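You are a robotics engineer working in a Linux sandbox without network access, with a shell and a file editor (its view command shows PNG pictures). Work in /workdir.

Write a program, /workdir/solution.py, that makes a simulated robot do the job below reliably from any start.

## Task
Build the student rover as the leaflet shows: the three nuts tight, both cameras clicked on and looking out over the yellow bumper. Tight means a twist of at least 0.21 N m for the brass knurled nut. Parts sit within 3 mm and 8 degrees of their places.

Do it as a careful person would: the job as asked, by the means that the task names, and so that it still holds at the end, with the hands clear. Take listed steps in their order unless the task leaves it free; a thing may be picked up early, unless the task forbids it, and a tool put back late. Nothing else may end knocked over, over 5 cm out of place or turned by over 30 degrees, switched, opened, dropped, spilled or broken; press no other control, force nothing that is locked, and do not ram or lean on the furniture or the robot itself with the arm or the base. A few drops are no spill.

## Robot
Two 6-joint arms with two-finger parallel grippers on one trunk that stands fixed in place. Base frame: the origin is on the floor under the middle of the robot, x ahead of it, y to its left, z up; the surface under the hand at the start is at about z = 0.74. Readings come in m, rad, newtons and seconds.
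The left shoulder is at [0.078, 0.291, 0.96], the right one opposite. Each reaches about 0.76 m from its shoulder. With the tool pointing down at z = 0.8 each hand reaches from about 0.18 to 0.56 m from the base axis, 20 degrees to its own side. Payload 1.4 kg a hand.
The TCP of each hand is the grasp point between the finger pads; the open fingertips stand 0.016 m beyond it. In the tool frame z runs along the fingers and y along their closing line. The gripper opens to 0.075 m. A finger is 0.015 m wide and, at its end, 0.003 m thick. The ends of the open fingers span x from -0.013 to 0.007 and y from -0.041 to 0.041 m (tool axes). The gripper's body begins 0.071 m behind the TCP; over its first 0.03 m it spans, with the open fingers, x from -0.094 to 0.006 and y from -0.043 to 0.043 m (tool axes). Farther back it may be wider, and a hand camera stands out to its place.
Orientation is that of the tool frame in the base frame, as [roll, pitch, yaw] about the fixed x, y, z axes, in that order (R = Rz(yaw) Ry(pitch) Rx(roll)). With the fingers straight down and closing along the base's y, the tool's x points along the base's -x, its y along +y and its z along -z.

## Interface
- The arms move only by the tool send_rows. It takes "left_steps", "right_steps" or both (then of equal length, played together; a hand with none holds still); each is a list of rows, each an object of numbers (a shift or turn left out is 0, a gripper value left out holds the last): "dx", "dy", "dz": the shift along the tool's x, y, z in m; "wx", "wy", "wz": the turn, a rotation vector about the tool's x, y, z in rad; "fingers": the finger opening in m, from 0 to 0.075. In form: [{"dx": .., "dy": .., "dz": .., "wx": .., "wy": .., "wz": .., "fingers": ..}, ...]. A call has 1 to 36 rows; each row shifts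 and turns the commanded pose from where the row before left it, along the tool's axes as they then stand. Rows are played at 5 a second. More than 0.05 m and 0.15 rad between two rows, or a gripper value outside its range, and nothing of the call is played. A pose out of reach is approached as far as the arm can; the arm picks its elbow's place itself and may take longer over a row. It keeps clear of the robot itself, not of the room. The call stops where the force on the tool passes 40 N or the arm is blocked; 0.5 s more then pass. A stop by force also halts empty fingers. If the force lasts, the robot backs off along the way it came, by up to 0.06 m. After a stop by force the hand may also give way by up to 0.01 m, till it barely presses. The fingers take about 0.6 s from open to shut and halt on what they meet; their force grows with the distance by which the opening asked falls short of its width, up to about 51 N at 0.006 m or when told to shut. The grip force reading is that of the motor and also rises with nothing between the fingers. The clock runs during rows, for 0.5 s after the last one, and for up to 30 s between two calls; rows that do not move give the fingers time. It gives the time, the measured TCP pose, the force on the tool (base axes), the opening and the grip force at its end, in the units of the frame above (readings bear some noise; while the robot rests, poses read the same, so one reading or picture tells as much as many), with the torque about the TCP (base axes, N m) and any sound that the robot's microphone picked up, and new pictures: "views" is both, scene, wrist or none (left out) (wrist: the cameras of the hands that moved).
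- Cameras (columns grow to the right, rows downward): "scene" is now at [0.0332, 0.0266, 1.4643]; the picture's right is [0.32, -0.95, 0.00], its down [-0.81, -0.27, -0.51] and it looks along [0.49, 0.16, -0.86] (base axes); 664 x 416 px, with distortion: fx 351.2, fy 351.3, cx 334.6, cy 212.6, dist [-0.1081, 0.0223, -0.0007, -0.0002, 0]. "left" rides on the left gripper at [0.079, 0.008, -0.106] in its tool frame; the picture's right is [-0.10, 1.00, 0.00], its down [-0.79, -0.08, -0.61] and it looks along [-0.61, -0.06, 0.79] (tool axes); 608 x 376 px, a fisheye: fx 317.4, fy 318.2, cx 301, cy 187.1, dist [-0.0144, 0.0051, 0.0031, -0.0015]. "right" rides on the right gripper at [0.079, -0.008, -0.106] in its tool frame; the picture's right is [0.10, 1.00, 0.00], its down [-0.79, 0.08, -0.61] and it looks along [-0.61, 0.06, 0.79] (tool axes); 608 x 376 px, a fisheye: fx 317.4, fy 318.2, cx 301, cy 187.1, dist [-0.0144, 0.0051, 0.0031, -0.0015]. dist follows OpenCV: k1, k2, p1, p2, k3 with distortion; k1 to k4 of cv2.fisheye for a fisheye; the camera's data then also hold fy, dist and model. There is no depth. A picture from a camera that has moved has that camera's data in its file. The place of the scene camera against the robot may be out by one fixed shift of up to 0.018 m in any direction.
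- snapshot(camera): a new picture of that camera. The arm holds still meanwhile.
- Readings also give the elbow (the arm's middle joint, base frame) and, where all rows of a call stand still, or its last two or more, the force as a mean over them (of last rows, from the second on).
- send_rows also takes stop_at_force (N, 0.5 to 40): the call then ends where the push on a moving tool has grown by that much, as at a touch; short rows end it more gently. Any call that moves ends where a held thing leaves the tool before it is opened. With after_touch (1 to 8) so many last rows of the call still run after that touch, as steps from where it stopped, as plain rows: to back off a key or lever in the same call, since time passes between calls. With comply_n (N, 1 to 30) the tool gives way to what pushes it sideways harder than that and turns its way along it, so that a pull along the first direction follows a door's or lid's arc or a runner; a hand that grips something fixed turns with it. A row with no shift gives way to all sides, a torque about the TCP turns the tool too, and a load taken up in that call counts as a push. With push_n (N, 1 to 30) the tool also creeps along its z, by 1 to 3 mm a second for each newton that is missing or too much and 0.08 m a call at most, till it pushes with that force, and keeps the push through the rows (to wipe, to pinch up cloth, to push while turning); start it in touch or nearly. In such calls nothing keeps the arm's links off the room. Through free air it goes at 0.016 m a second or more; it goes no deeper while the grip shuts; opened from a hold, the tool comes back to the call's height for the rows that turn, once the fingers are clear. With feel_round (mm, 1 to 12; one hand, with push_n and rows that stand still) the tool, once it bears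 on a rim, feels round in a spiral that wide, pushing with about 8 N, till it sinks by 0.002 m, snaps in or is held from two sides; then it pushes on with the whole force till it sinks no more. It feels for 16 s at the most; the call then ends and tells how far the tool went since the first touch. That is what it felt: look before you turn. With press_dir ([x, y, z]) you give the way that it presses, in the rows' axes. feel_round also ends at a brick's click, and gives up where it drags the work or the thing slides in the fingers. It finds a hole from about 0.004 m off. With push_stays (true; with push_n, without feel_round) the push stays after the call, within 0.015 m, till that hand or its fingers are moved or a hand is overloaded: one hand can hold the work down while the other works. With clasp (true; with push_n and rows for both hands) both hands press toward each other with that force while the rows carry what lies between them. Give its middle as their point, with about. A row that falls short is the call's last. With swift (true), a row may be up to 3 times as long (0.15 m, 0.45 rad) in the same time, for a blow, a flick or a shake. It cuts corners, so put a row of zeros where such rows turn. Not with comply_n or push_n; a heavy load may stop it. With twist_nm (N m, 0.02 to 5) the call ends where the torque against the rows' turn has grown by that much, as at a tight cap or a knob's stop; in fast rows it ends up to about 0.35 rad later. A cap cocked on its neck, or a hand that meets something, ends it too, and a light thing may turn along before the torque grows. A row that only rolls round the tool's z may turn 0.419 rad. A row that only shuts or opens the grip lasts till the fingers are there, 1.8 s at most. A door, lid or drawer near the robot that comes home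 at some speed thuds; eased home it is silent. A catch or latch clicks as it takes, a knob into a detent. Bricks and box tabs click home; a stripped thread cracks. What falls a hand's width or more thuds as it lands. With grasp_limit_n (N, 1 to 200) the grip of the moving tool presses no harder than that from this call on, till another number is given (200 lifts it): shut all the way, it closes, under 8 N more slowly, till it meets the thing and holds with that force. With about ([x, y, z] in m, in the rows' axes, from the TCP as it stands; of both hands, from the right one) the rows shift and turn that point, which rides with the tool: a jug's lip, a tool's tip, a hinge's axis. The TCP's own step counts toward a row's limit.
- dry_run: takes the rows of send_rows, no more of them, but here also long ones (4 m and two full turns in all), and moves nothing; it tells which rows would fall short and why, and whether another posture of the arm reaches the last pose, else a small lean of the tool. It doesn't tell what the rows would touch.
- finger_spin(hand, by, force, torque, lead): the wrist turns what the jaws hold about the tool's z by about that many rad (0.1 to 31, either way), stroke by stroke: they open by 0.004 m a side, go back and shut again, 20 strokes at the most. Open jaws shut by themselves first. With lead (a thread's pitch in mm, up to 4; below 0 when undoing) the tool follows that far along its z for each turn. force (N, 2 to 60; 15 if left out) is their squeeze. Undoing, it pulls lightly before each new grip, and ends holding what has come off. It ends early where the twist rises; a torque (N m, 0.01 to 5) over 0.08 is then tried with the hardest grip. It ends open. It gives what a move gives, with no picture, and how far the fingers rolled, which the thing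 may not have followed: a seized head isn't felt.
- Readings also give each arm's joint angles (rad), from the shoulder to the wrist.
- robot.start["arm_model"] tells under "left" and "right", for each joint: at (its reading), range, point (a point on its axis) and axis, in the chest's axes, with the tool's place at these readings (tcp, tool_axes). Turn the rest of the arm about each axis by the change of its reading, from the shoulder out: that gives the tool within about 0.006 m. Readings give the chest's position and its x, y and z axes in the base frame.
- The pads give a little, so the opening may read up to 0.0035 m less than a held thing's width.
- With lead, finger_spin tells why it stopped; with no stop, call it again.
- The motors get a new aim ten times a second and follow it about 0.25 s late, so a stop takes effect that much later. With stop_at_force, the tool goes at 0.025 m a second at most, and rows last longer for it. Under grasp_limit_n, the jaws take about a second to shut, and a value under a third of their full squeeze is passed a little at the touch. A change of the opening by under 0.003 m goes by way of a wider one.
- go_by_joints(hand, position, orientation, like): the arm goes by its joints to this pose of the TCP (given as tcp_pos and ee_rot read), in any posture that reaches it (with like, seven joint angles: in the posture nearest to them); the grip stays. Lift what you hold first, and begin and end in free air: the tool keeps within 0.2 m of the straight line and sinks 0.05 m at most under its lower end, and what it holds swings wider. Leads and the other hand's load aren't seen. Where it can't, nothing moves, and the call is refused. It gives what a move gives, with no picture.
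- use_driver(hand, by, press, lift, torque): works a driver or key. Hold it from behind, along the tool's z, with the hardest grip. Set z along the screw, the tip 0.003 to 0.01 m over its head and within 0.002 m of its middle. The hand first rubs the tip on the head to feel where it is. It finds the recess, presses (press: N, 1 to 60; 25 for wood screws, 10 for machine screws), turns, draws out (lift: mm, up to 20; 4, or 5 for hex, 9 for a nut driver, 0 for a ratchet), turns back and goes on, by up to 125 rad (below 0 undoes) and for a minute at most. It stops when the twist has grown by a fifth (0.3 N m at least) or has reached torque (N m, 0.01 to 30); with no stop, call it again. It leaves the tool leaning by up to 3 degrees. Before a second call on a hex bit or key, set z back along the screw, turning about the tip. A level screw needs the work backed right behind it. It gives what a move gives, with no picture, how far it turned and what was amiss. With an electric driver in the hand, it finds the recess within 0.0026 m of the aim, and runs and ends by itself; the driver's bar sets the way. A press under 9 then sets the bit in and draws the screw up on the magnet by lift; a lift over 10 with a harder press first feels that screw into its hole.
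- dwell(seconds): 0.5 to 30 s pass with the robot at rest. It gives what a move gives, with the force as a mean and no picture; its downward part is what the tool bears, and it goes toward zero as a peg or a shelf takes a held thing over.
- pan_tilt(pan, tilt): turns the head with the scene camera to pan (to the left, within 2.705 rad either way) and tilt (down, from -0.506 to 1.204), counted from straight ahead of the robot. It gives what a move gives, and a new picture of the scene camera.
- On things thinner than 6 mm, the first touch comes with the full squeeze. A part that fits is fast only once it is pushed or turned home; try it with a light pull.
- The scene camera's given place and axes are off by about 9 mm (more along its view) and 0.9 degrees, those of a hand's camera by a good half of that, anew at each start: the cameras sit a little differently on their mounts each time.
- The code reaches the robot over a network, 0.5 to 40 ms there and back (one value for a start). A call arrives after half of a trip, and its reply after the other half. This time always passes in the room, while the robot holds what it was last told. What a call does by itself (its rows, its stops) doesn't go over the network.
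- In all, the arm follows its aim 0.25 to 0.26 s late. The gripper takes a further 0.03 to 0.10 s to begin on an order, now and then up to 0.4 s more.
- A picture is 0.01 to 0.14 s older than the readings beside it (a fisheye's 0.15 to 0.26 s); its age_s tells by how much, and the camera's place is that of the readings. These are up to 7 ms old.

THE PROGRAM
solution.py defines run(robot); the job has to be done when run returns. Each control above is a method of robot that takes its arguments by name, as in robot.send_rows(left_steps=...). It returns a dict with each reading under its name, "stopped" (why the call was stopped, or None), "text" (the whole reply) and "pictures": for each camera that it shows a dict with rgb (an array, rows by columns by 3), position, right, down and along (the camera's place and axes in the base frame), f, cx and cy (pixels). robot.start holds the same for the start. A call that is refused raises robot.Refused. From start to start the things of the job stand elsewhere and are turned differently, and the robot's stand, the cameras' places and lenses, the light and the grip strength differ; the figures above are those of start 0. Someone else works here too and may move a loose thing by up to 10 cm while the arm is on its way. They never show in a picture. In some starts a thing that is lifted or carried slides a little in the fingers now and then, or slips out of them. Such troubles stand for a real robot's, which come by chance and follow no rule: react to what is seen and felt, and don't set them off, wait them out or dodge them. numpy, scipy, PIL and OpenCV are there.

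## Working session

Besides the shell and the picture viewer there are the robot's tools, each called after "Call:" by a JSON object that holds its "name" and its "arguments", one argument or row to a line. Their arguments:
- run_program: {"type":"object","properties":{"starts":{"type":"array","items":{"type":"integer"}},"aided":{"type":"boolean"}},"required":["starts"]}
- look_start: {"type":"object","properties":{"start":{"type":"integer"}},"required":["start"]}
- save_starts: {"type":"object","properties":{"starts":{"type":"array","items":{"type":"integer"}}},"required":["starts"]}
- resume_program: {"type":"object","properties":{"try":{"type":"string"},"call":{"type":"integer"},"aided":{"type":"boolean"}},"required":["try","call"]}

Start 0 reads:
time_s: 0.0
left_tcp_pos: [0.2954, 0.1542, 1.008]
left_ee_rot: [-3.133, -0.005, 3.133]
left_contact_force: [0.6, 0.9, -0.7]
left_ft_torque: [0.01, -0.01, -0.01]
left_width: 0.075
left_gripper_force: 0.1
left_joint angles: [0.475, 0.171, 0.0, 1.529, 1.443, 1.56, 0.468]
left_elbow: [0.118, 0.27, 1.2199]
right_tcp_pos: [0.3026, -0.1371, 0.9814]
right_ee_rot: [3.136, -0.004, -3.13]
right_contact_force: [0.1, -0.3, 0.6]
right_ft_torque: [-0.01, 0.01, 0.01]
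right_width: 0.075
right_gripper_force: 0.0
right_joint angles: [0.517, 0.222, 0.0, 1.574, 1.347, 1.566, 0.503]
right_elbow: [0.1278, -0.2609, 1.218]
chest position: [0.0002, 0.0, 0.96]
chest axes: [[1.0, -0.0004, 0.0], [0.0004, 1.0, 0.0], [0.0, 0.0, 1.0]]
head pan, tilt: [0.325, 1.031]
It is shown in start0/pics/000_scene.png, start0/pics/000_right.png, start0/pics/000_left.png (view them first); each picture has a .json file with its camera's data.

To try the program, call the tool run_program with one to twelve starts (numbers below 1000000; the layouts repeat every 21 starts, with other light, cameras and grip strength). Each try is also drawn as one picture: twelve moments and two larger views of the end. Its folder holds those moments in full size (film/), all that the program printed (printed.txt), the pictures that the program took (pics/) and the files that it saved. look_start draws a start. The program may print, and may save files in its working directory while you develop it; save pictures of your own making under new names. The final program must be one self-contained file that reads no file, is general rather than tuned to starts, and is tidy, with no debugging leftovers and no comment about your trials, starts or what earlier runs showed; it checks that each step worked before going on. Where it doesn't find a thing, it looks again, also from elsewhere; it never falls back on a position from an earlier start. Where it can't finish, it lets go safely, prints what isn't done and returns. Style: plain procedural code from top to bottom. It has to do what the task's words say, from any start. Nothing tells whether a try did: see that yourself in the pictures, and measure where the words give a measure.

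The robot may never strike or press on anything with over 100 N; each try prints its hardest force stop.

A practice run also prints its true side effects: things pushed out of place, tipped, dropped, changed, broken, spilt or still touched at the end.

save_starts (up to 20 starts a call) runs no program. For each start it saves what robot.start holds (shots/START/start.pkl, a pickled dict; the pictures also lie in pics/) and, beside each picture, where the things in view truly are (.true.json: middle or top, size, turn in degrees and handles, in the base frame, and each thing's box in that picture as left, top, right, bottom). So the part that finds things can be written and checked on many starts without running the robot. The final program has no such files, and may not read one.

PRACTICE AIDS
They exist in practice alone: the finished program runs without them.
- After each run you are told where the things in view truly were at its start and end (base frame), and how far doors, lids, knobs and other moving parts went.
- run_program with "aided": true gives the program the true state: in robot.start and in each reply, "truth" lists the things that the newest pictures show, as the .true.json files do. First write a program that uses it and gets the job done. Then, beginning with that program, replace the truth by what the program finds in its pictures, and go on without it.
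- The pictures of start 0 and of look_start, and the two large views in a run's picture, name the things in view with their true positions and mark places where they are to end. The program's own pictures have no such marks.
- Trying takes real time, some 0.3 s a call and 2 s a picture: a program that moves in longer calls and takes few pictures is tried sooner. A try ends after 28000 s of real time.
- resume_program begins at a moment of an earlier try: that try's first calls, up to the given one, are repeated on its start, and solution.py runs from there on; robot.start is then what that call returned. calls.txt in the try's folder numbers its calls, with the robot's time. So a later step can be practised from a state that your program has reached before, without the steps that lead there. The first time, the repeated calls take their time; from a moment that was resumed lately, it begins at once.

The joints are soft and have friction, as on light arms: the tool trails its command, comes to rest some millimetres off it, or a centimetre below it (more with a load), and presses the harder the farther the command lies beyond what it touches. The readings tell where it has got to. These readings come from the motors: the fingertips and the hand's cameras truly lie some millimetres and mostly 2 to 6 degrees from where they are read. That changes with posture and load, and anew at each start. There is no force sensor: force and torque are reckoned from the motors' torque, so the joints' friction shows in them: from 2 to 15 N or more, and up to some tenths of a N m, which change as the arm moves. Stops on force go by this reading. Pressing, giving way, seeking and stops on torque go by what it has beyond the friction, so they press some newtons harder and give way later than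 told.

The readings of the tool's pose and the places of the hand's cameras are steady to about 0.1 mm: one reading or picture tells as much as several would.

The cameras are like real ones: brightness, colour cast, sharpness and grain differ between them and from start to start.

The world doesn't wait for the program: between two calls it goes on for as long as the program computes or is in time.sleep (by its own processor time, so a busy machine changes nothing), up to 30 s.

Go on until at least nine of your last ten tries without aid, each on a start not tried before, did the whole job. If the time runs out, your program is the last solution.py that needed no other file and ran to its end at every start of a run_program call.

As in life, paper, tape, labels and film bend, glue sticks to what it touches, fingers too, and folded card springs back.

```bash
cd /workdir; ls -laR . | head -50; cat start0/pics/*.json; nproc; free -g; python3 -c "import cv2, numpy, scipy; print(cv2.__version__, numpy.__version__, scipy.__version__)"
```

```text
.:
total 16
drwxr-xr-x  4 agent agent 4096 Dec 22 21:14 .
drwxr-xr-x 22 root  root  4096 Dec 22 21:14 ..
drwxr-xr-x  2 agent agent 4096 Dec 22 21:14 pics
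drwxr-xr-x  3 agent agent 4096 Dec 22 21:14 start0

./pics:
total 8
drwxr-xr-x 2 agent agent 4096 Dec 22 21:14 .
drwxr-xr-x 4 agent agent 4096 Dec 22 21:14 ..

./start0:
total 12
drwxr-xr-x 3 agent agent 4096 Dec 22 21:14 .
drwxr-xr-x 4 agent agent 4096 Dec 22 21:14 ..
drwxr-xr-x 2 agent agent 4096 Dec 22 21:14 pics

./start0/pics:
total 1172
drwxr-xr-x 2 agent agent   4096 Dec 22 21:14 .
drwxr-xr-x 3 agent agent   4096 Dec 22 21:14 ..
-rw-r--r-- 1 agent agent    276 Jan  1  1970 000_left.json
-rw-r--r-- 1 agent agent 365765 Jan  1  1970 000_left.png
-rw-r--r-- 1 agent agent    274 Jan  1  1970 000_right.json
-rw-r--r-- 1 agent agent 382387 Jan  1  1970 000_right.png
-rw-r--r-- 1 agent agent    277 Jan  1  1970 000_scene.json
-rw-r--r-- 1 agent agent 422805 Jan  1  1970 000_scene.png
{"position": [0.2159, 0.1643, 1.1152], "right": [0.1052, 0.9944, -0.0082], "down": [0.7895, -0.0786, 0.6086], "along": [0.6046, -0.0705, -0.7934], "f": 317.4, "cx": 301.0, "cy": 187.1, "fy": 318.2, "dist": [-0.0144, 0.0051, 0.0031, -0.0015], "model": "fisheye", "age_s": 0.22}{"position": [0.2249, -0.1472, 1.0878], "right": [-0.11, 0.9939, 0.0056], "down": [0.7878, 0.0837, 0.6102], "along": [0.6061, 0.0715, -0.7922], "f": 317.4, "cx": 301.0, "cy": 187.1, "fy": 318.2, "dist": [-0.0144, 0.0051, 0.0031, -0.0015], "model": "fisheye", "age_s": 0.205}{"position": [0.0332, 0.0266, 1.4643], "right": [0.3181, -0.948, 0.0], "down": [-0.8133, -0.2729, -0.5139], "along": [0.4872, 0.1635, -0.8579], "f": 351.2, "cx": 334.6, "cy": 212.6, "fy": 351.3, "dist": [-0.1081, 0.0223, -0.0007, -0.0002, 0], "model": "radial", "age_s": 0.032}2
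               total        used        free      shared  buff/cache   available
Mem:               3           0           3           0           0           3
Swap:              0           0           0
4.12.0 2.3.5 1.16.1
```

View /workdir/start0/pics/000_scene.png

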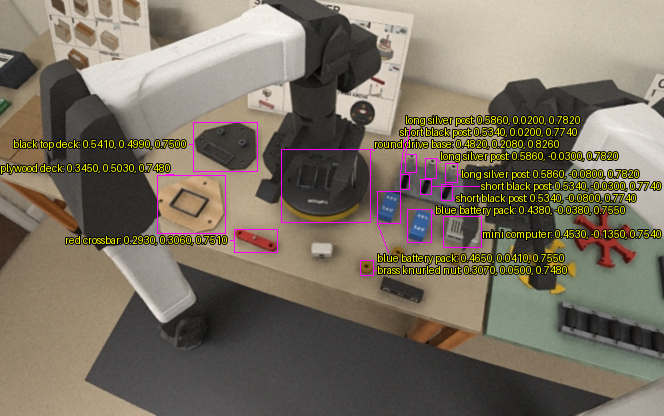

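View /workdir/start0/pics/000_right.png

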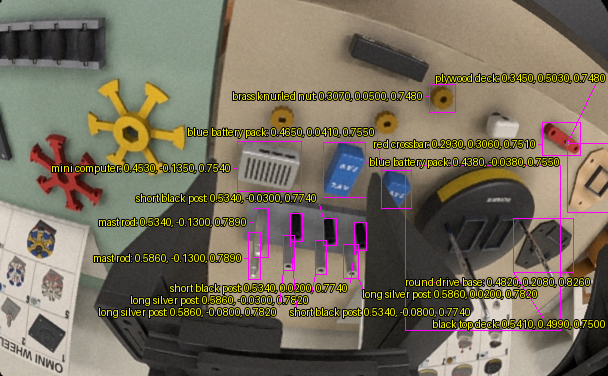

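View /workdir/start0/pics/000_left.png

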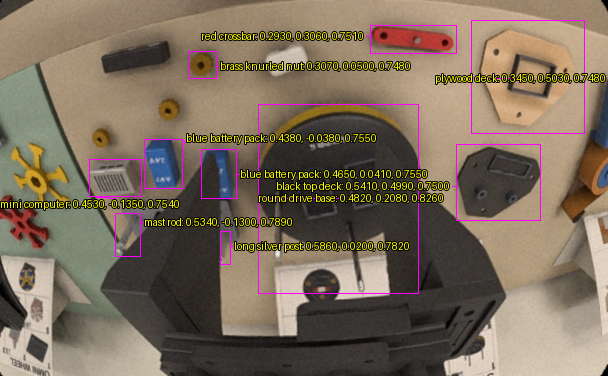

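Call:
{"name": "save_starts", "arguments": {
  "starts": [0,1,2,3,4,5,6,7,8,9,10,11,12,13,14,15,16,17,18,19]
}}

```text
shots/0: start.pkl, pics/000_scene.true.json, pics/000_right.true.json, pics/000_left.true.json
shots/1: start.pkl, pics/000_scene.true.json, pics/000_right.true.json, pics/000_left.true.json
shots/2: start.pkl, pics/000_scene.true.json, pics/000_right.true.json, pics/000_left.true.json
shots/3: start.pkl, pics/000_scene.true.json, pics/000_right.true.json, pics/000_left.true.json
shots/4: start.pkl, pics/000_scene.true.json, pics/000_right.true.json, pics/000_left.true.json
shots/5: start.pkl, pics/000_scene.true.json, pics/000_right.true.json, pics/000_left.true.json
shots/6: start.pkl, pics/000_scene.true.json, pics/000_right.true.json, pics/000_left.true.json
shots/7: start.pkl, pics/000_scene.true.json, pics/000_right.true.json, pics/000_left.true.json
shots/8: start.pkl, pics/000_scene.true.json, pics/000_right.true.json, pics/000_left.true.json
shots/9: start.pkl, pics/000_scene.true.json, pics/000_right.true.json, pics/000_left.true.json
shots/10: start.pkl, pics/000_scene.true.json, pics/000_right.true.json, pics/000_left.true.json
shots/11: start.pkl, pics/000_scene.true.json, pics/000_right.true.json, pics/000_left.true.json
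shots/12: start.pkl, pics/000_scene.true.json, pics/000_right.true.json, pics/000_left.true.json
shots/13: start.pkl, pics/000_scene.true.json, pics/000_right.true.json, pics/000_left.true.json
shots/14: start.pkl, pics/000_scene.true.json, pics/000_right.true.json, pics/000_left.true.json
shots/15: start.pkl, pics/000_scene.true.json, pics/000_right.true.json, pics/000_left.true.json
shots/16: start.pkl, pics/000_scene.true.json, pics/000_right.true.json, pics/000_left.true.json
shots/17: start.pkl, pics/000_scene.true.json, pics/000_right.true.json, pics/000_left.true.json
shots/18: start.pkl, pics/000_scene.true.json, pics/000_right.true.json, pics/000_left.true.json
shots/19: start.pkl, pics/000_scene.true.json, pics/000_right.true.json, pics/000_left.true.json
```

Call:
{"name": "look_start", "arguments": {
  "start": 1
}}

```text
time_s: 0.0
left_tcp_pos: [0.2889, 0.1667, 1.0232]
left_ee_rot: [-3.13, -0.003, 3.135]
left_contact_force: [0.6, 0.1, -0.1]
left_ft_torque: [-0.02, 0.02, -0.03]
left_width: 0.075
left_gripper_force: 0.0
left_joint angles: [0.449, 0.131, 0.0, 1.513, 1.496, 1.559, 0.442]
left_elbow: [0.1088, 0.2761, 1.222]
right_tcp_pos: [0.2607, -0.0863, 1.0172]
right_ee_rot: [-3.138, 0.01, -3.135]
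right_contact_force: [-0.1, -0.3, -0.7]
right_ft_torque: [-0.01, -0.02, 0.03]
right_width: 0.075
right_gripper_force: 0.2
right_joint angles: [0.724, 0.209, 0.0, 1.443, 1.484, 1.581, 0.716]
right_elbow: [0.1159, -0.2499, 1.2181]
chest position: [-0.0001, -0.0002, 0.9601]
chest axes: [[1.0, -0.0004, 0.0], [0.0004, 1.0, 0.0], [0.0, 0.0, 1.0]]
head pan, tilt: [0.41, 1.04]
pictures: runs/002_start1/pics/000_scene.png, runs/002_start1/pics/000_right.png, runs/002_start1/pics/000_left.png
```

```bash
cd /workdir; ls shots/0 shots/0/pics; cat shots/0/pics/000_scene.true.json; echo; cat shots/0/pics/000_right.true.json; echo; python3 -c "
import pickle
d=pickle.load(open('shots/0/start.pkl','rb'))
for k,v in d.items():
    if k=='pictures':
        for c,p in v.items():
            print(c,{a:(b if a!='rgb' else b.shape) for a,b in p.items()})
    else: print(k,repr(v))
"
```

```text
shots/0:
pics
start.pkl

shots/0/pics:
000_left.json
000_left.png
000_left.true.json
000_right.json
000_right.png
000_right.true.json
000_scene.json
000_scene.png
000_scene.true.json
{"time_s": 0.0, "things": [{"name": "round drive base", "centre": [0.482, 0.208, 0.826], "size": [0.22, 0.22, 0.171], "yaw": -79.0, "tilt": 0, "foot_top_z": [0.74, 0.911], "box": [281, 149, 370, 222]}, {"name": "blue battery pack", "centre": [0.465, 0.041, 0.755], "size": [0.034, 0.066, 0.03], "yaw": -93.0, "tilt": 0, "foot_top_z": [0.74, 0.77], "box": [377, 191, 400, 223]}, {"name": "blue battery pack", "centre": [0.438, -0.038, 0.755], "size": [0.034, 0.066, 0.03], "yaw": -93.0, "tilt": 0, "foot_top_z": [0.74, 0.77], "box": [407, 209, 431, 242]}, {"name": "short black post", "centre": [0.534, 0.02, 0.774], "size": [0.016, 0.016, 0.04], "yaw": -90.0, "tilt": 0, "foot_top_z": [0.754, 0.794], "box": [400, 174, 409, 189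]}, {"name": "long silver post", "centre": [0.586, 0.02, 0.782], "size": [0.016, 0.016, 0.055], "yaw": -90.0, "tilt": 0, "foot_top_z": [0.754, 0.809], "box": [405, 154, 416, 172]}, {"name": "short black post", "centre": [0.534, -0.03, 0.774], "size": [0.016, 0.016, 0.04], "yaw": -90.0, "tilt": 0, "foot_top_z": [0.754, 0.794], "box": [420, 179, 431, 194]}, {"name": "long silver post", "centre": [0.586, -0.03, 0.782], "size": [0.016, 0.016, 0.055], "yaw": -90.0, "tilt": 0, "foot_top_z": [0.754, 0.809], "box": [425, 158, 436, 178]}, {"name": "short black post", "centre": [0.534, -0.08, 0.774], "size": [0.016, 0.016, 0.04], "yaw": -90.0, "tilt": 0, "foot_top_z": [0.754, 0.794], "box": [441, 184, 452, 200]}, {"name": "long silver post", "centre": [0.586, -0.08, 0.782], "size": [0.016, 0.016, 0.055], "yaw": -90.0, "tilt": 0, "foot_top_z": [0.754, 0.809], "box": [445, 163, 457, 182]}, {"name": "plywood deck", "centre": [0.345, 0.503, 0.748], "size": [0.188, 0.14, 0.017], "yaw": -95.0, "tilt": 0, "foot_top_z": [0.74, 0.757], "box": [157, 175, 225, 233]}, {"name": "mini computer", "centre": [0.453, -0.135, 0.754], "size": [0.074, 0.048, 0.028], "yaw": -92.0, "tilt": 0, "foot_top_z": [0.74, 0.768], "box": [443, 216, 481, 247]}, {"name": "black top deck", "centre": [0.541, 0.499, 0.75], "size": [0.188, 0.14, 0.02], "yaw": -104.0, "tilt": 0, "foot_top_z": [0.74, 0.76], "box": [193, 122, 257, 171]}, {"name": "mast rod", "centre": [0.534, -0.13, 0.789], "size": [0.013, 0.013, 0.094], "yaw": -90.0, "tilt": 0, "foot_top_z": [0.742, 0.836]}, {"name": "mast rod", "centre": [0.586, -0.13, 0.789], "size": [0.013, 0.013, 0.094], "yaw": -90.0, "tilt": 0, "foot_top_z": [0.742, 0.836]}, {"name": "red crossbar", "centre": [0.293, 0.306, 0.751], "size": [0.104, 0.02, 0.022], "yaw": -94.0, "tilt":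 0, "foot_top_z": [0.74, 0.762], "box": [234, 229, 277, 252]}, {"name": "brass knurled nut", "centre": [0.307, 0.05, 0.748], "size": [0.028, 0.028, 0.016], "yaw": -177.0, "tilt": 0, "foot_top_z": [0.74, 0.756], "box": [360, 260, 373, 275]}]}
{"time_s": 0.0, "things": [{"name": "round drive base", "centre": [0.482, 0.208, 0.826], "size": [0.22, 0.22, 0.171], "yaw": -79.0, "tilt": 0, "foot_top_z": [0.74, 0.911], "box": [405, 165, 560, 330]}, {"name": "blue battery pack", "centre": [0.465, 0.041, 0.755], "size": [0.034, 0.066, 0.03], "yaw": -93.0, "tilt": 0, "foot_top_z": [0.74, 0.77], "box": [381, 170, 411, 208]}, {"name": "blue battery pack", "centre": [0.438, -0.038, 0.755], "size": [0.034, 0.066, 0.03], "yaw": -93.0, "tilt": 0, "foot_top_z": [0.74, 0.77], "box": [323, 142, 365, 197]}, {"name": "short black post", "centre": [0.534, 0.02, 0.774], "size": [0.016, 0.016, 0.04], "yaw": -90.0, "tilt": 0, "foot_top_z": [0.754, 0.794], "box": [354, 222, 366, 250]}, {"name": "long silver post", "centre": [0.586, 0.02, 0.782], "size": [0.016, 0.016, 0.055], "yaw": -90.0, "tilt": 0, "foot_top_z": [0.754, 0.809], "box": [343, 244, 358, 278]}, {"name": "short black post", "centre": [0.534, -0.03, 0.774], "size": [0.016, 0.016, 0.04], "yaw": -90.0, "tilt": 0, "foot_top_z": [0.754, 0.794], "box": [323, 218, 336, 245]}, {"name": "long silver post", "centre": [0.586, -0.03, 0.782], "size": [0.016, 0.016, 0.055], "yaw": -90.0, "tilt": 0, "foot_top_z": [0.754, 0.809], "box": [315, 240, 326, 274]}, {"name": "short black post", "centre": [0.534, -0.08, 0.774], "size": [0.016, 0.016, 0.04], "yaw": -90.0, "tilt": 0, "foot_top_z": [0.754, 0.794], "box": [290, 213, 302, 241]}, {"name": "long silver post", "centre": [0.586, -0.08, 0.782], "size": [0.016, 0.016, 0.055], "yaw": -90.0, "tilt": 0, "foot_top_z":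 [0.754, 0.809], "box": [283, 235, 294, 270]}, {"name": "plywood deck", "centre": [0.345, 0.503, 0.748], "size": [0.188, 0.14, 0.017], "yaw": -95.0, "tilt": 0, "foot_top_z": [0.74, 0.757], "box": [567, 143, 623, 212]}, {"name": "mini computer", "centre": [0.453, -0.135, 0.754], "size": [0.074, 0.048, 0.028], "yaw": -92.0, "tilt": 0, "foot_top_z": [0.74, 0.768], "box": [237, 141, 301, 191]}, {"name": "black top deck", "centre": [0.541, 0.499, 0.75], "size": [0.188, 0.14, 0.02], "yaw": -104.0, "tilt": 0, "foot_top_z": [0.74, 0.76], "box": [513, 218, 573, 272]}, {"name": "mast rod", "centre": [0.534, -0.13, 0.789], "size": [0.013, 0.013, 0.094], "yaw": -90.0, "tilt": 0, "foot_top_z": [0.742, 0.836], "box": [253, 208, 268, 257]}, {"name": "mast rod", "centre": [0.586, -0.13, 0.789], "size": [0.013, 0.013, 0.094], "yaw": -90.0, "tilt": 0, "foot_top_z": [0.742, 0.836], "box": [248, 232, 260, 279]}, {"name": "red crossbar", "centre": [0.293, 0.306, 0.751], "size": [0.104, 0.02, 0.022], "yaw": -94.0, "tilt": 0, "foot_top_z": [0.74, 0.762], "box": [542, 122, 580, 155]}, {"name": "brass knurled nut", "centre": [0.307, 0.05, 0.748], "size": [0.028, 0.028, 0.016], "yaw": -177.0, "tilt": 0, "foot_top_z": [0.74, 0.756], "box": [429, 84, 455, 112]}]}
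stopped None
text 'time_s: 0.0\nleft_tcp_pos: [0.2954, 0.1542, 1.008]\nleft_ee_rot: [-3.133, -0.005, 3.133]\nleft_contact_force: [0.6, 0.9, -0.7]\nleft_ft_torque: [0.01, -0.01, -0.01]\nleft_width: 0.075\nleft_gripper_force: 0.1\nleft_joint angles: [0.475, 0.171, 0.0, 1.529, 1.443, 1.56, 0.468]\nleft_elbow: [0.118, 0.27, 1.2199]\nright_tcp_pos: [0.3026, -0.1371, 0.9814]\nright_ee_rot: [3.136, -0.004, -3.13]\nright_contact_force: [0.1, -0.3, 0.6]\nright_ft_torque: [-0.01, 0.01, 0.01]\nright_width: 0.075\nright_gripper_force: 0.0\nright_joint angles: [0.517, 0.222, 0.0, 1.574, 1.347, 1.566, 0.503]\nright_elbow: [0.1278, -0.2609, 1.218]\nchest position: [0.0002, 0.0, 0.96]\nchest axes: [[1.0, -0.0004, 0.0], [0.0004, 1.0, 0.0], [0.0, 0.0, 1.0]]\nhead pan, tilt: [0.325, 1.031]'
time_s 0.0
left_tcp_pos [0.2954, 0.1542, 1.008]
left_ee_rot [-3.133, -0.005, 3.133]
left_contact_force [0.6, 0.9, -0.7]
left_ft_torque [0.01, -0.01, -0.01]
left_width 0.075
left_gripper_force 0.1
left_joint angles [0.475, 0.171, 0.0, 1.529, 1.443, 1.56, 0.468]
left_elbow [0.118, 0.27, 1.2199]
right_tcp_pos [0.3026, -0.1371, 0.9814]
right_ee_rot [3.136, -0.004, -3.13]
right_contact_force [0.1, -0.3, 0.6]
right_ft_torque [-0.01, 0.01, 0.01]
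right_width 0.075
right_gripper_force 0.0
right_joint angles [0.517, 0.222, 0.0, 1.574, 1.347, 1.566, 0.503]
right_elbow [0.1278, -0.2609, 1.218]
chest position [0.0002, 0.0, 0.96]
chest axes [[1.0, -0.0004, 0.0], [0.0004, 1.0, 0.0], [0.0, 0.0, 1.0]]
head pan, tilt [0.325, 1.031]
scene {'position': array([0.0332, 0.0266, 1.4643]), 'right': array([ 0.3181, -0.948 ,  0.    ]), 'down': array([-0.8133, -0.2729, -0.5139]), 'along': array([ 0.4872,  0.1635, -0.8579]), 'f': 351.2, 'cx': 334.6, 'cy': 212.6, 'fy': 351.3, 'dist': array([-0.1081,  0.0223, -0.0007, -0.0002,  0.    ]), 'model': 'radial', 'age_s': 0.032, 'rgb': (416, 664, 3)}
right {'position': array([ 0.2249, -0.1472,  1.0878]), 'right': array([-0.11  ,  0.9939,  0.0056]), 'down': array([0.7878, 0.0837, 0.6102]), 'along': array([ 0.6061,  0.0715, -0.7922]), 'f': 317.4, 'cx': 301.0, 'cy': 187.1, 'fy': 318.2, 'dist': array([-0.0144,  0.0051,  0.0031, -0.0015]), 'model': 'fisheye', 'age_s': 0.205, 'rgb': (376, 608, 3)}
left {'position': array([0.2159, 0.1643, 1.1152]), 'right': array([ 0.1052,  0.9944, -0.0082]), 'down': array([ 0.7895, -0.0786,  0.6086]), 'along': array([ 0.6046, -0.0705, -0.7934]), 'f': 317.4, 'cx': 301.0, 'cy': 187.1, 'fy': 318.2, 'dist': array([-0.0144,  0.0051,  0.0031, -0.0015]), 'model': 'fisheye', 'age_s': 0.22, 'rgb': (376, 608, 3)}
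arm_model {'left': {'at': [0.47543, 0.17069, 0.0, 1.52943, 1.44286, 1.5605, 0.46757], 'range': [[-2.58309, 3.01942], [-1.53589, 2.05949], [0.0, 0.0], [0.03491, 3.05433], [-1.53589, 1.53589], [0.03491, 3.10669], [-2.05949, 2.05949]], 'point': [[0.06, 0.3, -0.0409], [0.0778, 0.2908, 0.0], [0.0778, 0.2908, 0.0], [0.1177, 0.2703, 0.2602], [0.3406, 0.1556, 0.288], [0.3756, 0.1375, 0.214], [0.3403, 0.1553, 0.1787]], 'axis': [[0.0, 0.0, -1.0], [0.4577, 0.8891, 0.0], [0.0, 0.0, 0.0], [0.4577, 0.8891, 0.0], [0.4577, 0.8891, 0.0], [0.8891, -0.4577, -0.0015], [0.006, 0.0085, 0.9999]], 'slides': [False, False, False, False, False, False, False], 'tcp': [0.2955, 0.1546, 0.048], 'tool_axes': [[-1.0, 0.0078, 0.006], [0.0078, 0.9999, -0.0085], [-0.006, -0.0085, -0.9999]]}, 'right': {'at': [0.51609, 0.22235, 0.0, 1.57341, 1.34687, 1.56521, 0.50335], 'range': [[-2.58309, 3.01942], [-1.53589, 2.05949], [0.0, 0.0], [0.03491, 3.05433], [-1.53589, 1.53589], [0.03491, 3.10669], [-2.05949, 2.05949]], 'point': [[0.06, -0.3, -0.0409], [0.0774, -0.2901, 0.0], [0.0774, -0.2901, 0.0], [0.128, -0.2614, 0.2575], [0.3474, -0.1369, 0.2613], [0.3817, -0.1175, 0.1873], [0.3472, -0.1368, 0.152]], 'axis': [[0.0, 0.0, 1.0], [-0.4935, 0.8697, 0.0], [0.0, 0.0, 0.0], [-0.4935, 0.8697, 0.0], [-0.4935, 0.8697, 0.0], [-0.8697, -0.4935, 0.0011], [-0.0037, 0.0044, -1.0]], 'slides': [False, False, False, False, False, False, False], 'tcp': [0.3027, -0.1368, 0.0212], 'tool_axes': [[-0.9999, -0.0128, 0.0037], [-0.0128, 0.9999, 0.0044], [-0.0037, 0.0044, -1.0]]}}
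```

View /workdir/runs/002_start1/pics/000_scene.png

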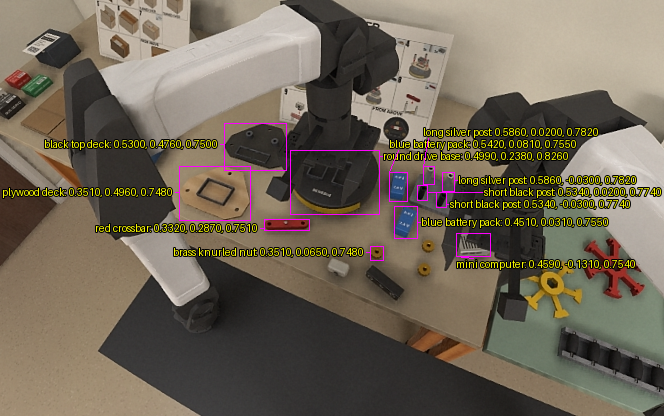

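Call:
{"name": "save_starts", "arguments": {
  "starts": [20,21,22,42]
}}

```text
shots/20: start.pkl, pics/000_scene.true.json, pics/000_right.true.json, pics/000_left.true.json
shots/21: start.pkl, pics/000_scene.true.json, pics/000_right.true.json, pics/000_left.true.json
shots/22: start.pkl, pics/000_scene.true.json, pics/000_right.true.json, pics/000_left.true.json
shots/42: start.pkl, pics/000_scene.true.json, pics/000_right.true.json, pics/000_left.true.json
```

```bash
cd /workdir; cat > /tmp/lay.py <<'E'
import json,glob,pickle
for s in list(range(23))+[42]:
    th={}
    for f in glob.glob(f'shots/{s}/pics/*.true.json'):
        for t in json.load(open(f))['things']:
            th[(t['name'],tuple(t['centre']))]=t
    d=pickle.load(open(f'shots/{s}/start.pkl','rb'))
    print('---',s,d['chest position'],d['chest axes'][0],d['left_tcp_pos'],d['right_tcp_pos'])
    print('   ',' | '.join(f"{k[0].split()[-2][:3]}{k[0].split()[-1][:4]} {k[1][0]:.3f},{k[1][1]:.3f},{k[1][2]:.3f} {t['yaw']:.0f}" for k,t in sorted(th.items()) if 'post' not in k[0] and 'rod' not in k[0]))
    print('   ',sorted(set((k[0][:5],)+k[1][:2] for k in th if 'post' in k[0] or 'rod' in k[0])))
E
python3 /tmp/lay.py
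```

```text
--- 0 [0.0002, 0.0, 0.96] [1.0, -0.0004, 0.0] [0.2954, 0.1542, 1.008] [0.3026, -0.1371, 0.9814]
    topdeck 0.541,0.499,0.750 -104 | batpack 0.438,-0.038,0.755 -93 | batpack 0.465,0.041,0.755 -93 | knunut 0.307,0.050,0.748 -177 | mincomp 0.453,-0.135,0.754 -92 | plydeck 0.345,0.503,0.748 -95 | redcros 0.293,0.306,0.751 -94 | dribase 0.482,0.208,0.826 -79
    [('long ', 0.586, -0.08), ('long ', 0.586, -0.03), ('long ', 0.586, 0.02), ('mast ', 0.534, -0.13), ('mast ', 0.586, -0.13), ('short', 0.534, -0.08), ('short', 0.534, -0.03), ('short', 0.534, 0.02)]
--- 1 [-0.0001, -0.0002, 0.9601] [1.0, -0.0004, 0.0] [0.2889, 0.1667, 1.0232] [0.2607, -0.0863, 1.0172]
    topdeck 0.530,0.476,0.750 -87 | batpack 0.451,0.031,0.755 -91 | batpack 0.542,0.081,0.755 -78 | knunut 0.351,0.065,0.748 -171 | mincomp 0.459,-0.131,0.754 -63 | plydeck 0.351,0.496,0.748 -88 | redcros 0.332,0.287,0.751 -64 | dribase 0.499,0.238,0.826 -87
    [('long ', 0.586, -0.08), ('long ', 0.586, -0.03), ('long ', 0.586, 0.02), ('mast ', 0.534, -0.13), ('mast ', 0.586, -0.13), ('short', 0.534, -0.08), ('short', 0.534, -0.03), ('short', 0.534, 0.02)]
--- 2 [-0.0001, -0.0, 0.96] [1.0, -0.0004, 0.0] [0.3326, 0.2157, 0.9806] [0.3089, -0.1243, 0.9814]
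    topdeck 0.533,0.494,0.750 -87 | batpack 0.457,-0.011,0.755 -82 | batpack 0.458,0.058,0.755 -88 | knunut 0.362,0.032,0.748 179 | mincomp 0.421,-0.145,0.754 -101 | plydeck 0.367,0.511,0.748 -94 | redcros 0.296,0.245,0.751 -111 | dribase 0.488,0.230,0.826 -80
    [('long ', 0.586, -0.08), ('long ', 0.586, -0.03), ('long ', 0.586, 0.02), ('mast ', 0.534, -0.13), ('mast ', 0.586, -0.13), ('short', 0.534, -0.08), ('short', 0.534, -0.03), ('short', 0.534, 0.02)]
--- 3 [0.0, 0.0001, 0.9599] [1.0, -0.0004, 0.0] [0.3348, 0.2084, 0.9811] [0.2782, -0.4388, 0.9773]
    topdeck 0.539,0.475,0.750 -90 | batpack 0.441,-0.004,0.755 -91 | batpack 0.462,0.056,0.755 -105 | knunut 0.383,0.068,0.748 159 | mincomp 0.462,-0.101,0.754 -84 | plydeck 0.354,0.489,0.748 -88 | redcros 0.299,0.262,0.751 -70 | dribase 0.483,0.229,0.826 -98
    [('long ', 0.586, -0.08), ('long ', 0.586, -0.03), ('long ', 0.586, 0.02), ('mast ', 0.534, -0.13), ('mast ', 0.586, -0.13), ('short', 0.534, -0.08), ('short', 0.534, -0.03), ('short', 0.534, 0.02)]
--- 4 [-0.0, 0.0002, 0.96] [1.0, -0.0004, 0.0] [0.2921, 0.1639, 0.9799] [0.3093, -0.1243, 0.9814]
    topdeck 0.538,0.455,0.750 -88 | batpack 0.433,-0.018,0.755 -91 | batpack 0.462,0.040,0.755 -97 | knunut 0.353,0.043,0.748 166 | mincomp 0.454,-0.101,0.754 -84 | plydeck 0.339,0.501,0.748 -93 | redcros 0.306,0.251,0.751 -79 | dribase 0.485,0.219,0.826 -97
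    [('long ', 0.586, -0.08), ('long ', 0.586, -0.03), ('long ', 0.586, 0.02), ('mast ', 0.534, -0.13), ('mast ', 0.586, -0.13), ('short', 0.534, -0.08), ('short', 0.534, -0.03), ('short', 0.534, 0.02)]
--- 5 [0.0, 0.0, 0.96] [1.0, -0.0004, 0.0] [0.2963, 0.1533, 0.981] [0.2471, -0.1123, 1.029]
    topdeck 0.532,0.483,0.750 -90 | batpack 0.434,0.045,0.755 -89 | batpack 0.452,-0.027,0.755 -97 | knunut 0.356,0.044,0.748 -145 | mincomp 0.469,-0.119,0.754 -93 | plydeck 0.335,0.472,0.748 -91 | redcros 0.306,0.224,0.751 -92 | dribase 0.479,0.215,0.826 -73
    [('long ', 0.586, -0.08), ('long ', 0.586, -0.03), ('long ', 0.586, 0.02), ('mast ', 0.534, -0.13), ('mast ', 0.586, -0.13), ('short', 0.534, -0.08), ('short', 0.534, -0.03), ('short', 0.534, 0.02)]
--- 6 [0.0001, 0.0, 0.96] [1.0, -0.0004, 0.0] [0.2469, 0.1123, 1.0306] [0.3104, -0.1155, 0.9815]
    topdeck 0.536,0.475,0.750 -81 | batpack 0.435,0.034,0.755 -80 | batpack 0.515,0.091,0.755 -89 | knunut 0.343,0.061,0.748 163 | mincomp 0.455,-0.118,0.754 -80 | plydeck 0.350,0.472,0.748 -95 | redcros 0.298,0.260,0.751 -87 | dribase 0.476,0.236,0.826 -91
    [('long ', 0.586, -0.08), ('long ', 0.586, -0.03), ('long ', 0.586, 0.02), ('mast ', 0.534, -0.13), ('mast ', 0.586, -0.13), ('short', 0.534, -0.08), ('short', 0.534, -0.03), ('short', 0.534, 0.02)]
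--- 7 [-0.0002, 0.0002, 0.9598] [1.0, -0.0004, 0.0] [0.3375, 0.2036, 0.9812] [0.2552, -0.0914, 1.0275]
    topdeck 0.546,0.476,0.750 -79 | batpack 0.432,0.068,0.755 -96 | batpack 0.456,-0.027,0.755 -104 | knunut 0.339,0.069,0.748 161 | mincomp 0.467,-0.135,0.754 -95 | plydeck 0.363,0.497,0.748 -84 | redcros 0.297,0.291,0.751 -107 | dribase 0.461,0.235,0.826 -85
    [('long ', 0.586, -0.08), ('long ', 0.586, -0.03), ('long ', 0.586, 0.02), ('mast ', 0.534, -0.13), ('mast ', 0.586, -0.13), ('short', 0.534, -0.08), ('short', 0.534, -0.03), ('short', 0.534, 0.02)]
--- 8 [-0.0, -0.0001, 0.9599] [1.0, -0.0004, 0.0] [0.3378, 0.207, 0.9812] [0.3003, -0.1407, 0.9811]
    topdeck 0.527,0.473,0.750 -88 | batpack 0.450,0.045,0.755 -90 | batpack 0.459,-0.026,0.755 -104 | knunut 0.297,0.059,0.748 163 | mincomp 0.452,-0.153,0.754 -90 | plydeck 0.355,0.476,0.748 -83 | redcros 0.318,0.278,0.751 -65 | dribase 0.494,0.189,0.826 -90
    [('long ', 0.586, -0.08), ('long ', 0.586, -0.03), ('long ', 0.586, 0.02), ('mast ', 0.534, -0.13), ('mast ', 0.586, -0.13), ('short', 0.534, -0.08), ('short', 0.534, -0.03), ('short', 0.534, 0.02)]
--- 9 [-0.0002, 0.0002, 0.96] [1.0, -0.0004, 0.0] [0.2966, 0.1527, 1.0213] [0.3165, -0.1025, 0.9816]
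    topdeck 0.541,0.485,0.750 -95 | batpack 0.438,0.037,0.755 -96 | batpack 0.449,-0.021,0.755 -97 | knunut 0.316,0.074,0.748 175 | mincomp 0.428,-0.146,0.754 -100 | plydeck 0.356,0.523,0.748 -86 | redcros 0.314,0.299,0.751 -104 | dribase 0.508,0.216,0.826 -72
    [('long ', 0.586, -0.08), ('long ', 0.586, -0.03), ('long ', 0.586, 0.02), ('mast ', 0.534, -0.13), ('mast ', 0.586, -0.13), ('short', 0.534, -0.08), ('short', 0.534, -0.03), ('short', 0.534, 0.02)]
--- 10 [0.0001, -0.0, 0.9602] [1.0, 0.0, 0.0] [0.3043, 0.1272, 1.0016] [0.2725, -0.4475, 0.9782]
    topdeck 0.526,0.520,0.750 -92 | batpack 0.442,0.044,0.755 -90 | batpack 0.453,-0.020,0.755 -99 | knunut 0.308,0.033,0.748 156 | mincomp 0.422,-0.110,0.754 -86 | plydeck 0.354,0.446,0.748 -91 | redcros 0.297,0.267,0.751 -71 | dribase 0.463,0.196,0.826 -94
    [('long ', 0.586, -0.08), ('long ', 0.586, -0.03), ('long ', 0.586, 0.02), ('mast ', 0.534, -0.13), ('mast ', 0.586, -0.13), ('short', 0.534, -0.08), ('short', 0.534, -0.03), ('short', 0.534, 0.02)]
--- 11 [0.0002, 0.0, 0.96] [1.0, -0.0004, 0.0] [0.3333, 0.213, 0.9814] [0.3102, -0.134, 0.987]
    topdeck 0.533,0.521,0.750 -79 | batpack 0.444,0.011,0.755 -96 | batpack 0.452,0.068,0.755 -92 | knunut 0.361,0.034,0.748 -180 | mincomp 0.453,-0.087,0.754 -78 | plydeck 0.346,0.504,0.748 -85 | redcros 0.300,0.203,0.751 -82 | dribase 0.466,0.231,0.826 -92
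    [('long ', 0.586, -0.08), ('long ', 0.586, -0.03), ('long ', 0.586, 0.02), ('mast ', 0.534, -0.13), ('mast ', 0.586, -0.13), ('short', 0.534, -0.08), ('short', 0.534, -0.03), ('short', 0.534, 0.02)]
--- 12 [0.0001, 0.0, 0.9601] [1.0, 0.0, 0.0] [0.2959, 0.1534, 1.0197] [0.315, -0.1045, 0.9811]
    topdeck 0.540,0.497,0.750 -87 | batpack 0.456,0.033,0.755 -87 | batpack 0.461,-0.028,0.755 -89 | knunut 0.376,0.041,0.748 -176 | mincomp 0.414,-0.154,0.754 -86 | plydeck 0.354,0.438,0.748 -89 | redcros 0.304,0.197,0.751 -116 | dribase 0.480,0.195,0.826 -92
    [('long ', 0.586, -0.08), ('long ', 0.586, -0.03), ('long ', 0.586, 0.02), ('mast ', 0.534, -0.13), ('mast ', 0.586, -0.13), ('short', 0.534, -0.08), ('short', 0.534, -0.03), ('short', 0.534, 0.02)]
--- 13 [0.0, -0.0, 0.96] [1.0, -0.0004, 0.0] [0.3038, 0.1378, 0.9812] [0.2525, -0.1016, 1.0275]
    topdeck 0.538,0.468,0.750 -88 | batpack 0.441,0.048,0.755 -88 | batpack 0.455,-0.023,0.755 -98 | knunut 0.359,0.038,0.748 177 | mincomp 0.466,-0.153,0.754 -91 | plydeck 0.359,0.501,0.748 -82 | redcros 0.359,0.226,0.751 -81 | dribase 0.520,0.232,0.826 -94
    [('long ', 0.586, -0.08), ('long ', 0.586, -0.03), ('long ', 0.586, 0.02), ('mast ', 0.534, -0.13), ('mast ', 0.586, -0.13), ('short', 0.534, -0.08), ('short', 0.534, -0.03), ('short', 0.534, 0.02)]
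--- 14 [-0.0002, -0.0, 0.96] [1.0, -0.0004, 0.0] [0.3045, 0.1344, 0.9815] [0.3155, -0.1067, 0.9811]
    topdeck 0.540,0.503,0.750 -82 | batpack 0.438,-0.020,0.755 -91 | batpack 0.439,0.038,0.755 -95 | knunut 0.370,0.032,0.748 -171 | mincomp 0.460,-0.120,0.754 -82 | plydeck 0.361,0.514,0.748 -83 | redcros 0.295,0.290,0.751 -71 | dribase 0.453,0.205,0.826 -88
    [('long ', 0.586, -0.08), ('long ', 0.586, -0.03), ('long ', 0.586, 0.02), ('mast ', 0.534, -0.13), ('mast ', 0.586, -0.13), ('short', 0.534, -0.08), ('short', 0.534, -0.03), ('short', 0.534, 0.02)]
--- 15 [0.0001, -0.0001, 0.96] [1.0, -0.0004, 0.0] [0.2899, 0.1628, 0.9804] [0.3024, -0.1344, 0.9813]
    topdeck 0.537,0.493,0.750 -92 | batpack 0.452,0.064,0.755 -93 | batpack 0.457,-0.001,0.755 -101 | knunut 0.359,0.041,0.748 -168 | mincomp 0.466,-0.081,0.754 -95 | plydeck 0.342,0.502,0.748 -86 | redcros 0.288,0.289,0.751 -103 | dribase 0.471,0.230,0.826 -103
    [('long ', 0.586, -0.08), ('long ', 0.586, -0.03), ('long ', 0.586, 0.02), ('mast ', 0.534, -0.13), ('mast ', 0.586, -0.13), ('short', 0.534, -0.08), ('short', 0.534, -0.03), ('short', 0.534, 0.02)]
--- 16 [-0.0, 0.0, 0.96] [1.0, 0.0, 0.0] [0.2918, 0.1644, 1.0274] [0.278, -0.4367, 0.9767]
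    topdeck 0.523,0.492,0.750 -91 | batpack 0.451,-0.009,0.755 -102 | batpack 0.458,0.083,0.755 -91 | knunut 0.354,0.097,0.748 -177 | mincomp 0.435,-0.120,0.754 -110 | plydeck 0.343,0.495,0.748 -90 | redcros 0.291,0.251,0.751 -103 | dribase 0.465,0.252,0.826 -89
    [('long ', 0.586, -0.08), ('long ', 0.586, -0.03), ('long ', 0.586, 0.02), ('mast ', 0.534, -0.13), ('mast ', 0.586, -0.13), ('short', 0.534, -0.08), ('short', 0.534, -0.03), ('short', 0.534, 0.02)]
--- 17 [-0.0001, -0.0, 0.96] [1.0, -0.0004, 0.0] [0.3383, 0.2036, 0.981] [0.2536, -0.093, 1.0201]
    topdeck 0.532,0.517,0.750 -97 | batpack 0.452,0.040,0.755 -70 | batpack 0.461,-0.035,0.755 -100 | knunut 0.376,0.030,0.748 175 | mincomp 0.463,-0.115,0.754 -81 | plydeck 0.333,0.465,0.748 -90 | redcros 0.305,0.260,0.751 -89 | dribase 0.472,0.210,0.826 -99
    [('long ', 0.586, -0.08), ('long ', 0.586, -0.03), ('long ', 0.586, 0.02), ('mast ', 0.534, -0.13), ('mast ', 0.586, -0.13), ('short', 0.534, -0.08), ('short', 0.534, -0.03), ('short', 0.534, 0.02)]
--- 18 [-0.0, -0.0001, 0.9602] [1.0, -0.0004, 0.0] [0.3065, 0.127, 0.9829] [0.3076, -0.1276, 0.9812]
    topdeck 0.531,0.455,0.750 -82 | batpack 0.440,-0.015,0.755 -93 | batpack 0.461,0.043,0.755 -87 | knunut 0.377,0.041,0.748 174 | mincomp 0.458,-0.123,0.754 -112 | plydeck 0.341,0.463,0.748 -94 | redcros 0.320,0.278,0.751 -110 | dribase 0.481,0.209,0.826 -93
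    [('long ', 0.586, -0.08), ('long ', 0.586, -0.03), ('long ', 0.586, 0.02), ('mast ', 0.534, -0.13), ('mast ', 0.586, -0.13), ('short', 0.534, -0.08), ('short', 0.534, -0.03), ('short', 0.534, 0.02)]
--- 19 [0.0001, -0.0, 0.9601] [1.0, -0.0004, 0.0] [0.3308, 0.2153, 0.9809] [0.3059, -0.1276, 0.981]
    topdeck 0.529,0.503,0.750 -97 | batpack 0.435,-0.029,0.755 -90 | batpack 0.449,0.046,0.755 -75 | knunut 0.373,0.038,0.748 -179 | mincomp 0.430,-0.101,0.754 -99 | plydeck 0.345,0.501,0.748 -86 | redcros 0.323,0.304,0.751 -76 | dribase 0.511,0.231,0.826 -79
    [('long ', 0.586, -0.08), ('long ', 0.586, -0.03), ('long ', 0.586, 0.02), ('mast ', 0.534, -0.13), ('mast ', 0.586, -0.13), ('short', 0.534, -0.08), ('short', 0.534, -0.03), ('short', 0.534, 0.02)]
--- 20 [-0.0, -0.0, 0.9601] [1.0, -0.0004, 0.0] [0.2905, 0.1643, 1.0066] [0.3069, -0.1239, 0.9808]
    topdeck 0.529,0.475,0.750 -87 | batpack 0.431,0.036,0.755 -86 | batpack 0.454,-0.037,0.755 -92 | knunut 0.333,0.068,0.748 175 | mincomp 0.446,-0.151,0.754 -85 | plydeck 0.351,0.463,0.748 -99 | redcros 0.317,0.256,0.751 -73 | dribase 0.484,0.204,0.826 -85
    [('long ', 0.586, -0.08), ('long ', 0.586, -0.03), ('long ', 0.586, 0.02), ('mast ', 0.534, -0.13), ('mast ', 0.586, -0.13), ('short', 0.534, -0.08), ('short', 0.534, -0.03), ('short', 0.534, 0.02)]
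--- 21 [0.0, 0.0001, 0.9601] [1.0, -0.0004, 0.0] [0.3067, 0.1262, 0.9817] [0.2744, -0.4472, 1.0045]
    topdeck 0.541,0.499,0.750 -104 | batpack 0.438,-0.038,0.755 -93 | batpack 0.465,0.041,0.755 -93 | knunut 0.307,0.050,0.748 -177 | mincomp 0.453,-0.135,0.754 -92 | plydeck 0.345,0.503,0.748 -95 | redcros 0.293,0.306,0.751 -94 | dribase 0.482,0.208,0.826 -79
    [('long ', 0.586, -0.08), ('long ', 0.586, -0.03), ('long ', 0.586, 0.02), ('mast ', 0.534, -0.13), ('mast ', 0.586, -0.13), ('short', 0.534, -0.08), ('short', 0.534, -0.03), ('short', 0.534, 0.02)]
--- 22 [0.0001, 0.0001, 0.9601] [1.0, -0.0004, 0.0] [0.3051, 0.1305, 0.9817] [0.2536, -0.0937, 1.0174]
    topdeck 0.530,0.476,0.750 -87 | batpack 0.451,0.031,0.755 -91 | batpack 0.542,0.081,0.755 -78 | knunut 0.351,0.065,0.748 -171 | mincomp 0.459,-0.131,0.754 -63 | plydeck 0.351,0.496,0.748 -88 | redcros 0.332,0.287,0.751 -64 | dribase 0.499,0.238,0.826 -87
    [('long ', 0.586, -0.08), ('long ', 0.586, -0.03), ('long ', 0.586, 0.02), ('mast ', 0.534, -0.13), ('mast ', 0.586, -0.13), ('short', 0.534, -0.08), ('short', 0.534, -0.03), ('short', 0.534, 0.02)]
--- 42 [0.0, 0.0001, 0.9601] [1.0, -0.0004, 0.0] [0.3338, 0.2124, 0.9812] [0.3042, -0.136, 1.0021]
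    topdeck 0.541,0.499,0.750 -104 | batpack 0.438,-0.038,0.755 -93 | batpack 0.465,0.041,0.755 -93 | knunut 0.307,0.050,0.748 -177 | mincomp 0.453,-0.135,0.754 -92 | plydeck 0.345,0.503,0.748 -95 | redcros 0.293,0.306,0.751 -94 | dribase 0.482,0.208,0.826 -79
    [('long ', 0.586, -0.08), ('long ', 0.586, -0.03), ('long ', 0.586, 0.02), ('mast ', 0.534, -0.13), ('mast ', 0.586, -0.13), ('short', 0.534, -0.08), ('short', 0.534, -0.03), ('short', 0.534, 0.02)]
```

```bash
cd /workdir; python3 -c "
import cv2,numpy as np
ims=[cv2.imread(f'shots/{s}/pics/000_scene.png') for s in [2,3,4,5,6,7]]
cv2.imwrite('/tmp/m.png',np.vstack([np.hstack(ims[i:i+2]) for i in (0,2,4)]))
"; pip list 2>/dev/null; which gcc g++
```

```text
which: no gcc in (/usr/local/sbin:/usr/local/bin:/usr/sbin:/usr/bin:/sbin:/bin)
which: no g++ in (/usr/local/sbin:/usr/local/bin:/usr/sbin:/usr/bin:/sbin:/bin)
```

View /tmp/m.png

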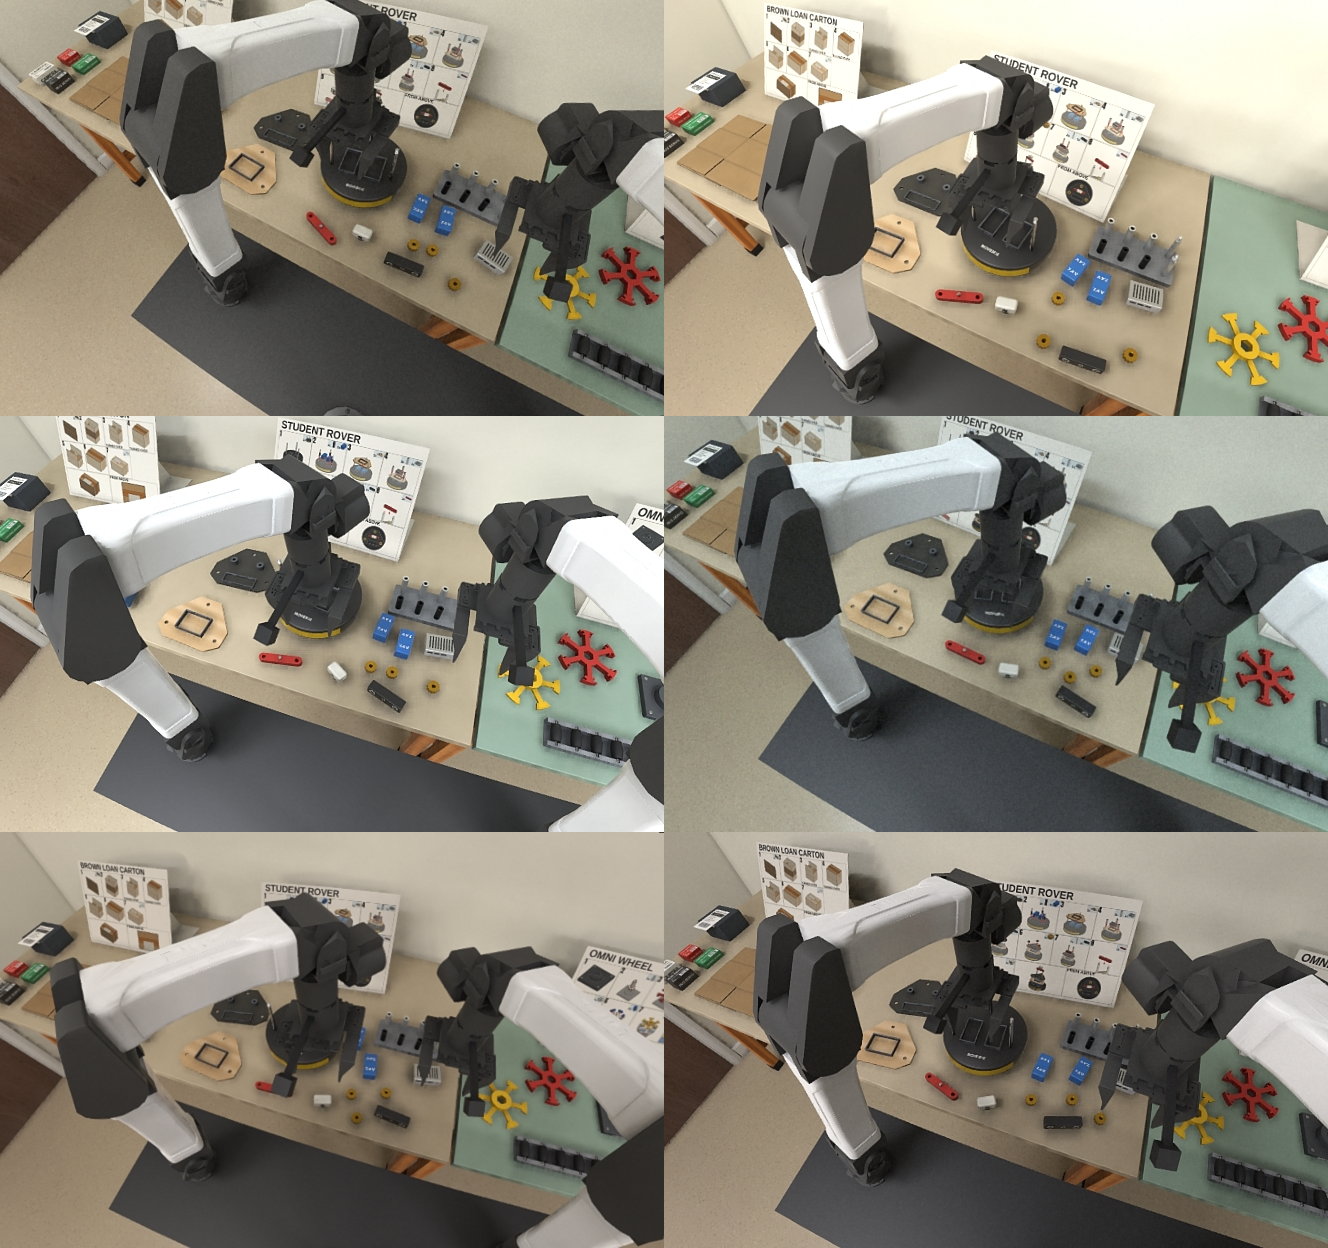

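```bash
mkdir -p /workdir/dev; cd /workdir; cat > solution.py <<'E'
import numpy as np, pickle, cv2
from scipy.spatial.transform import Rotation as Rot
LOG=[]
def run(robot):
    st={'r':robot.start}
    def pose(h,r=None):
        r=r or st['r']
        return np.array(r[h+'_tcp_pos']),Rot.from_euler('xyz',r[h+'_ee_rot']).as_matrix()
    cmd={h:pose(h) for h in('left','right')}
    D=np.diag([-1.,1,-1])
    def ori(yaw=0,pitch=0):
        return Rot.from_euler('z',yaw,degrees=True).as_matrix()@Rot.from_euler('y',-pitch,degrees=True).as_matrix()@D
    def go(h,p,R,views=None):
        p0,R0=cmd[h]; p=np.array(p,float)
        rv=Rot.from_matrix(R0.T@R).as_rotvec()
        n=int(max(1,np.ceil(np.linalg.norm(p-p0)/.03),np.ceil(np.linalg.norm(rv)/.12)))
        rows=[]
        for i in range(n):
            Ri=R0@Rot.from_rotvec(rv*i/n).as_matrix()
            d=Ri.T@(p-p0)/n
            rows.append(dict(zip(('dx','dy','dz','wx','wy','wz'),map(float,[*d,*(rv/n)]))))
        rows+=[{}]*2
        kw={h+'_steps':rows}
        if views: kw['views']=views
        r=robot.send_rows(**kw); st['r']=r; cmd[h]=(p,R)
        pm,Rm=pose(h)
        print(h,p,'err',np.round((pm-p)*1e3,1),np.round(np.degrees(Rot.from_matrix(Rm@R.T).as_rotvec()),2),r['stopped'],r[h+'_contact_force'],r['time_s'])
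        LOG.append(r)
        return r
    r=go('right',[.3,-.3,1.0],ori())
    print(r['text']); print(r.keys())
    go('left',[.35,.25,1.08],ori(0,20))
    go('left',[.5,.25,1.08],ori(0,40),'wrist')
    for z in (1.06,.99):
        for y in (.37,.29,.21,.13):
            go('left',[.66,y,z],ori(0,40),'wrist')
    for y in (.13,.21,.29,.37):
        r=go('left',[.64,y,.95],ori(0,25),'wrist')
    print(r['text'])
    go('left',[.4,.25,1.05],ori(0,0),'wrist')
    go('left',[.2,.55,1.05],ori(60,0),'both')
    pickle.dump(LOG,open('log.pkl','wb'))
E
```

```text
(no output)
```

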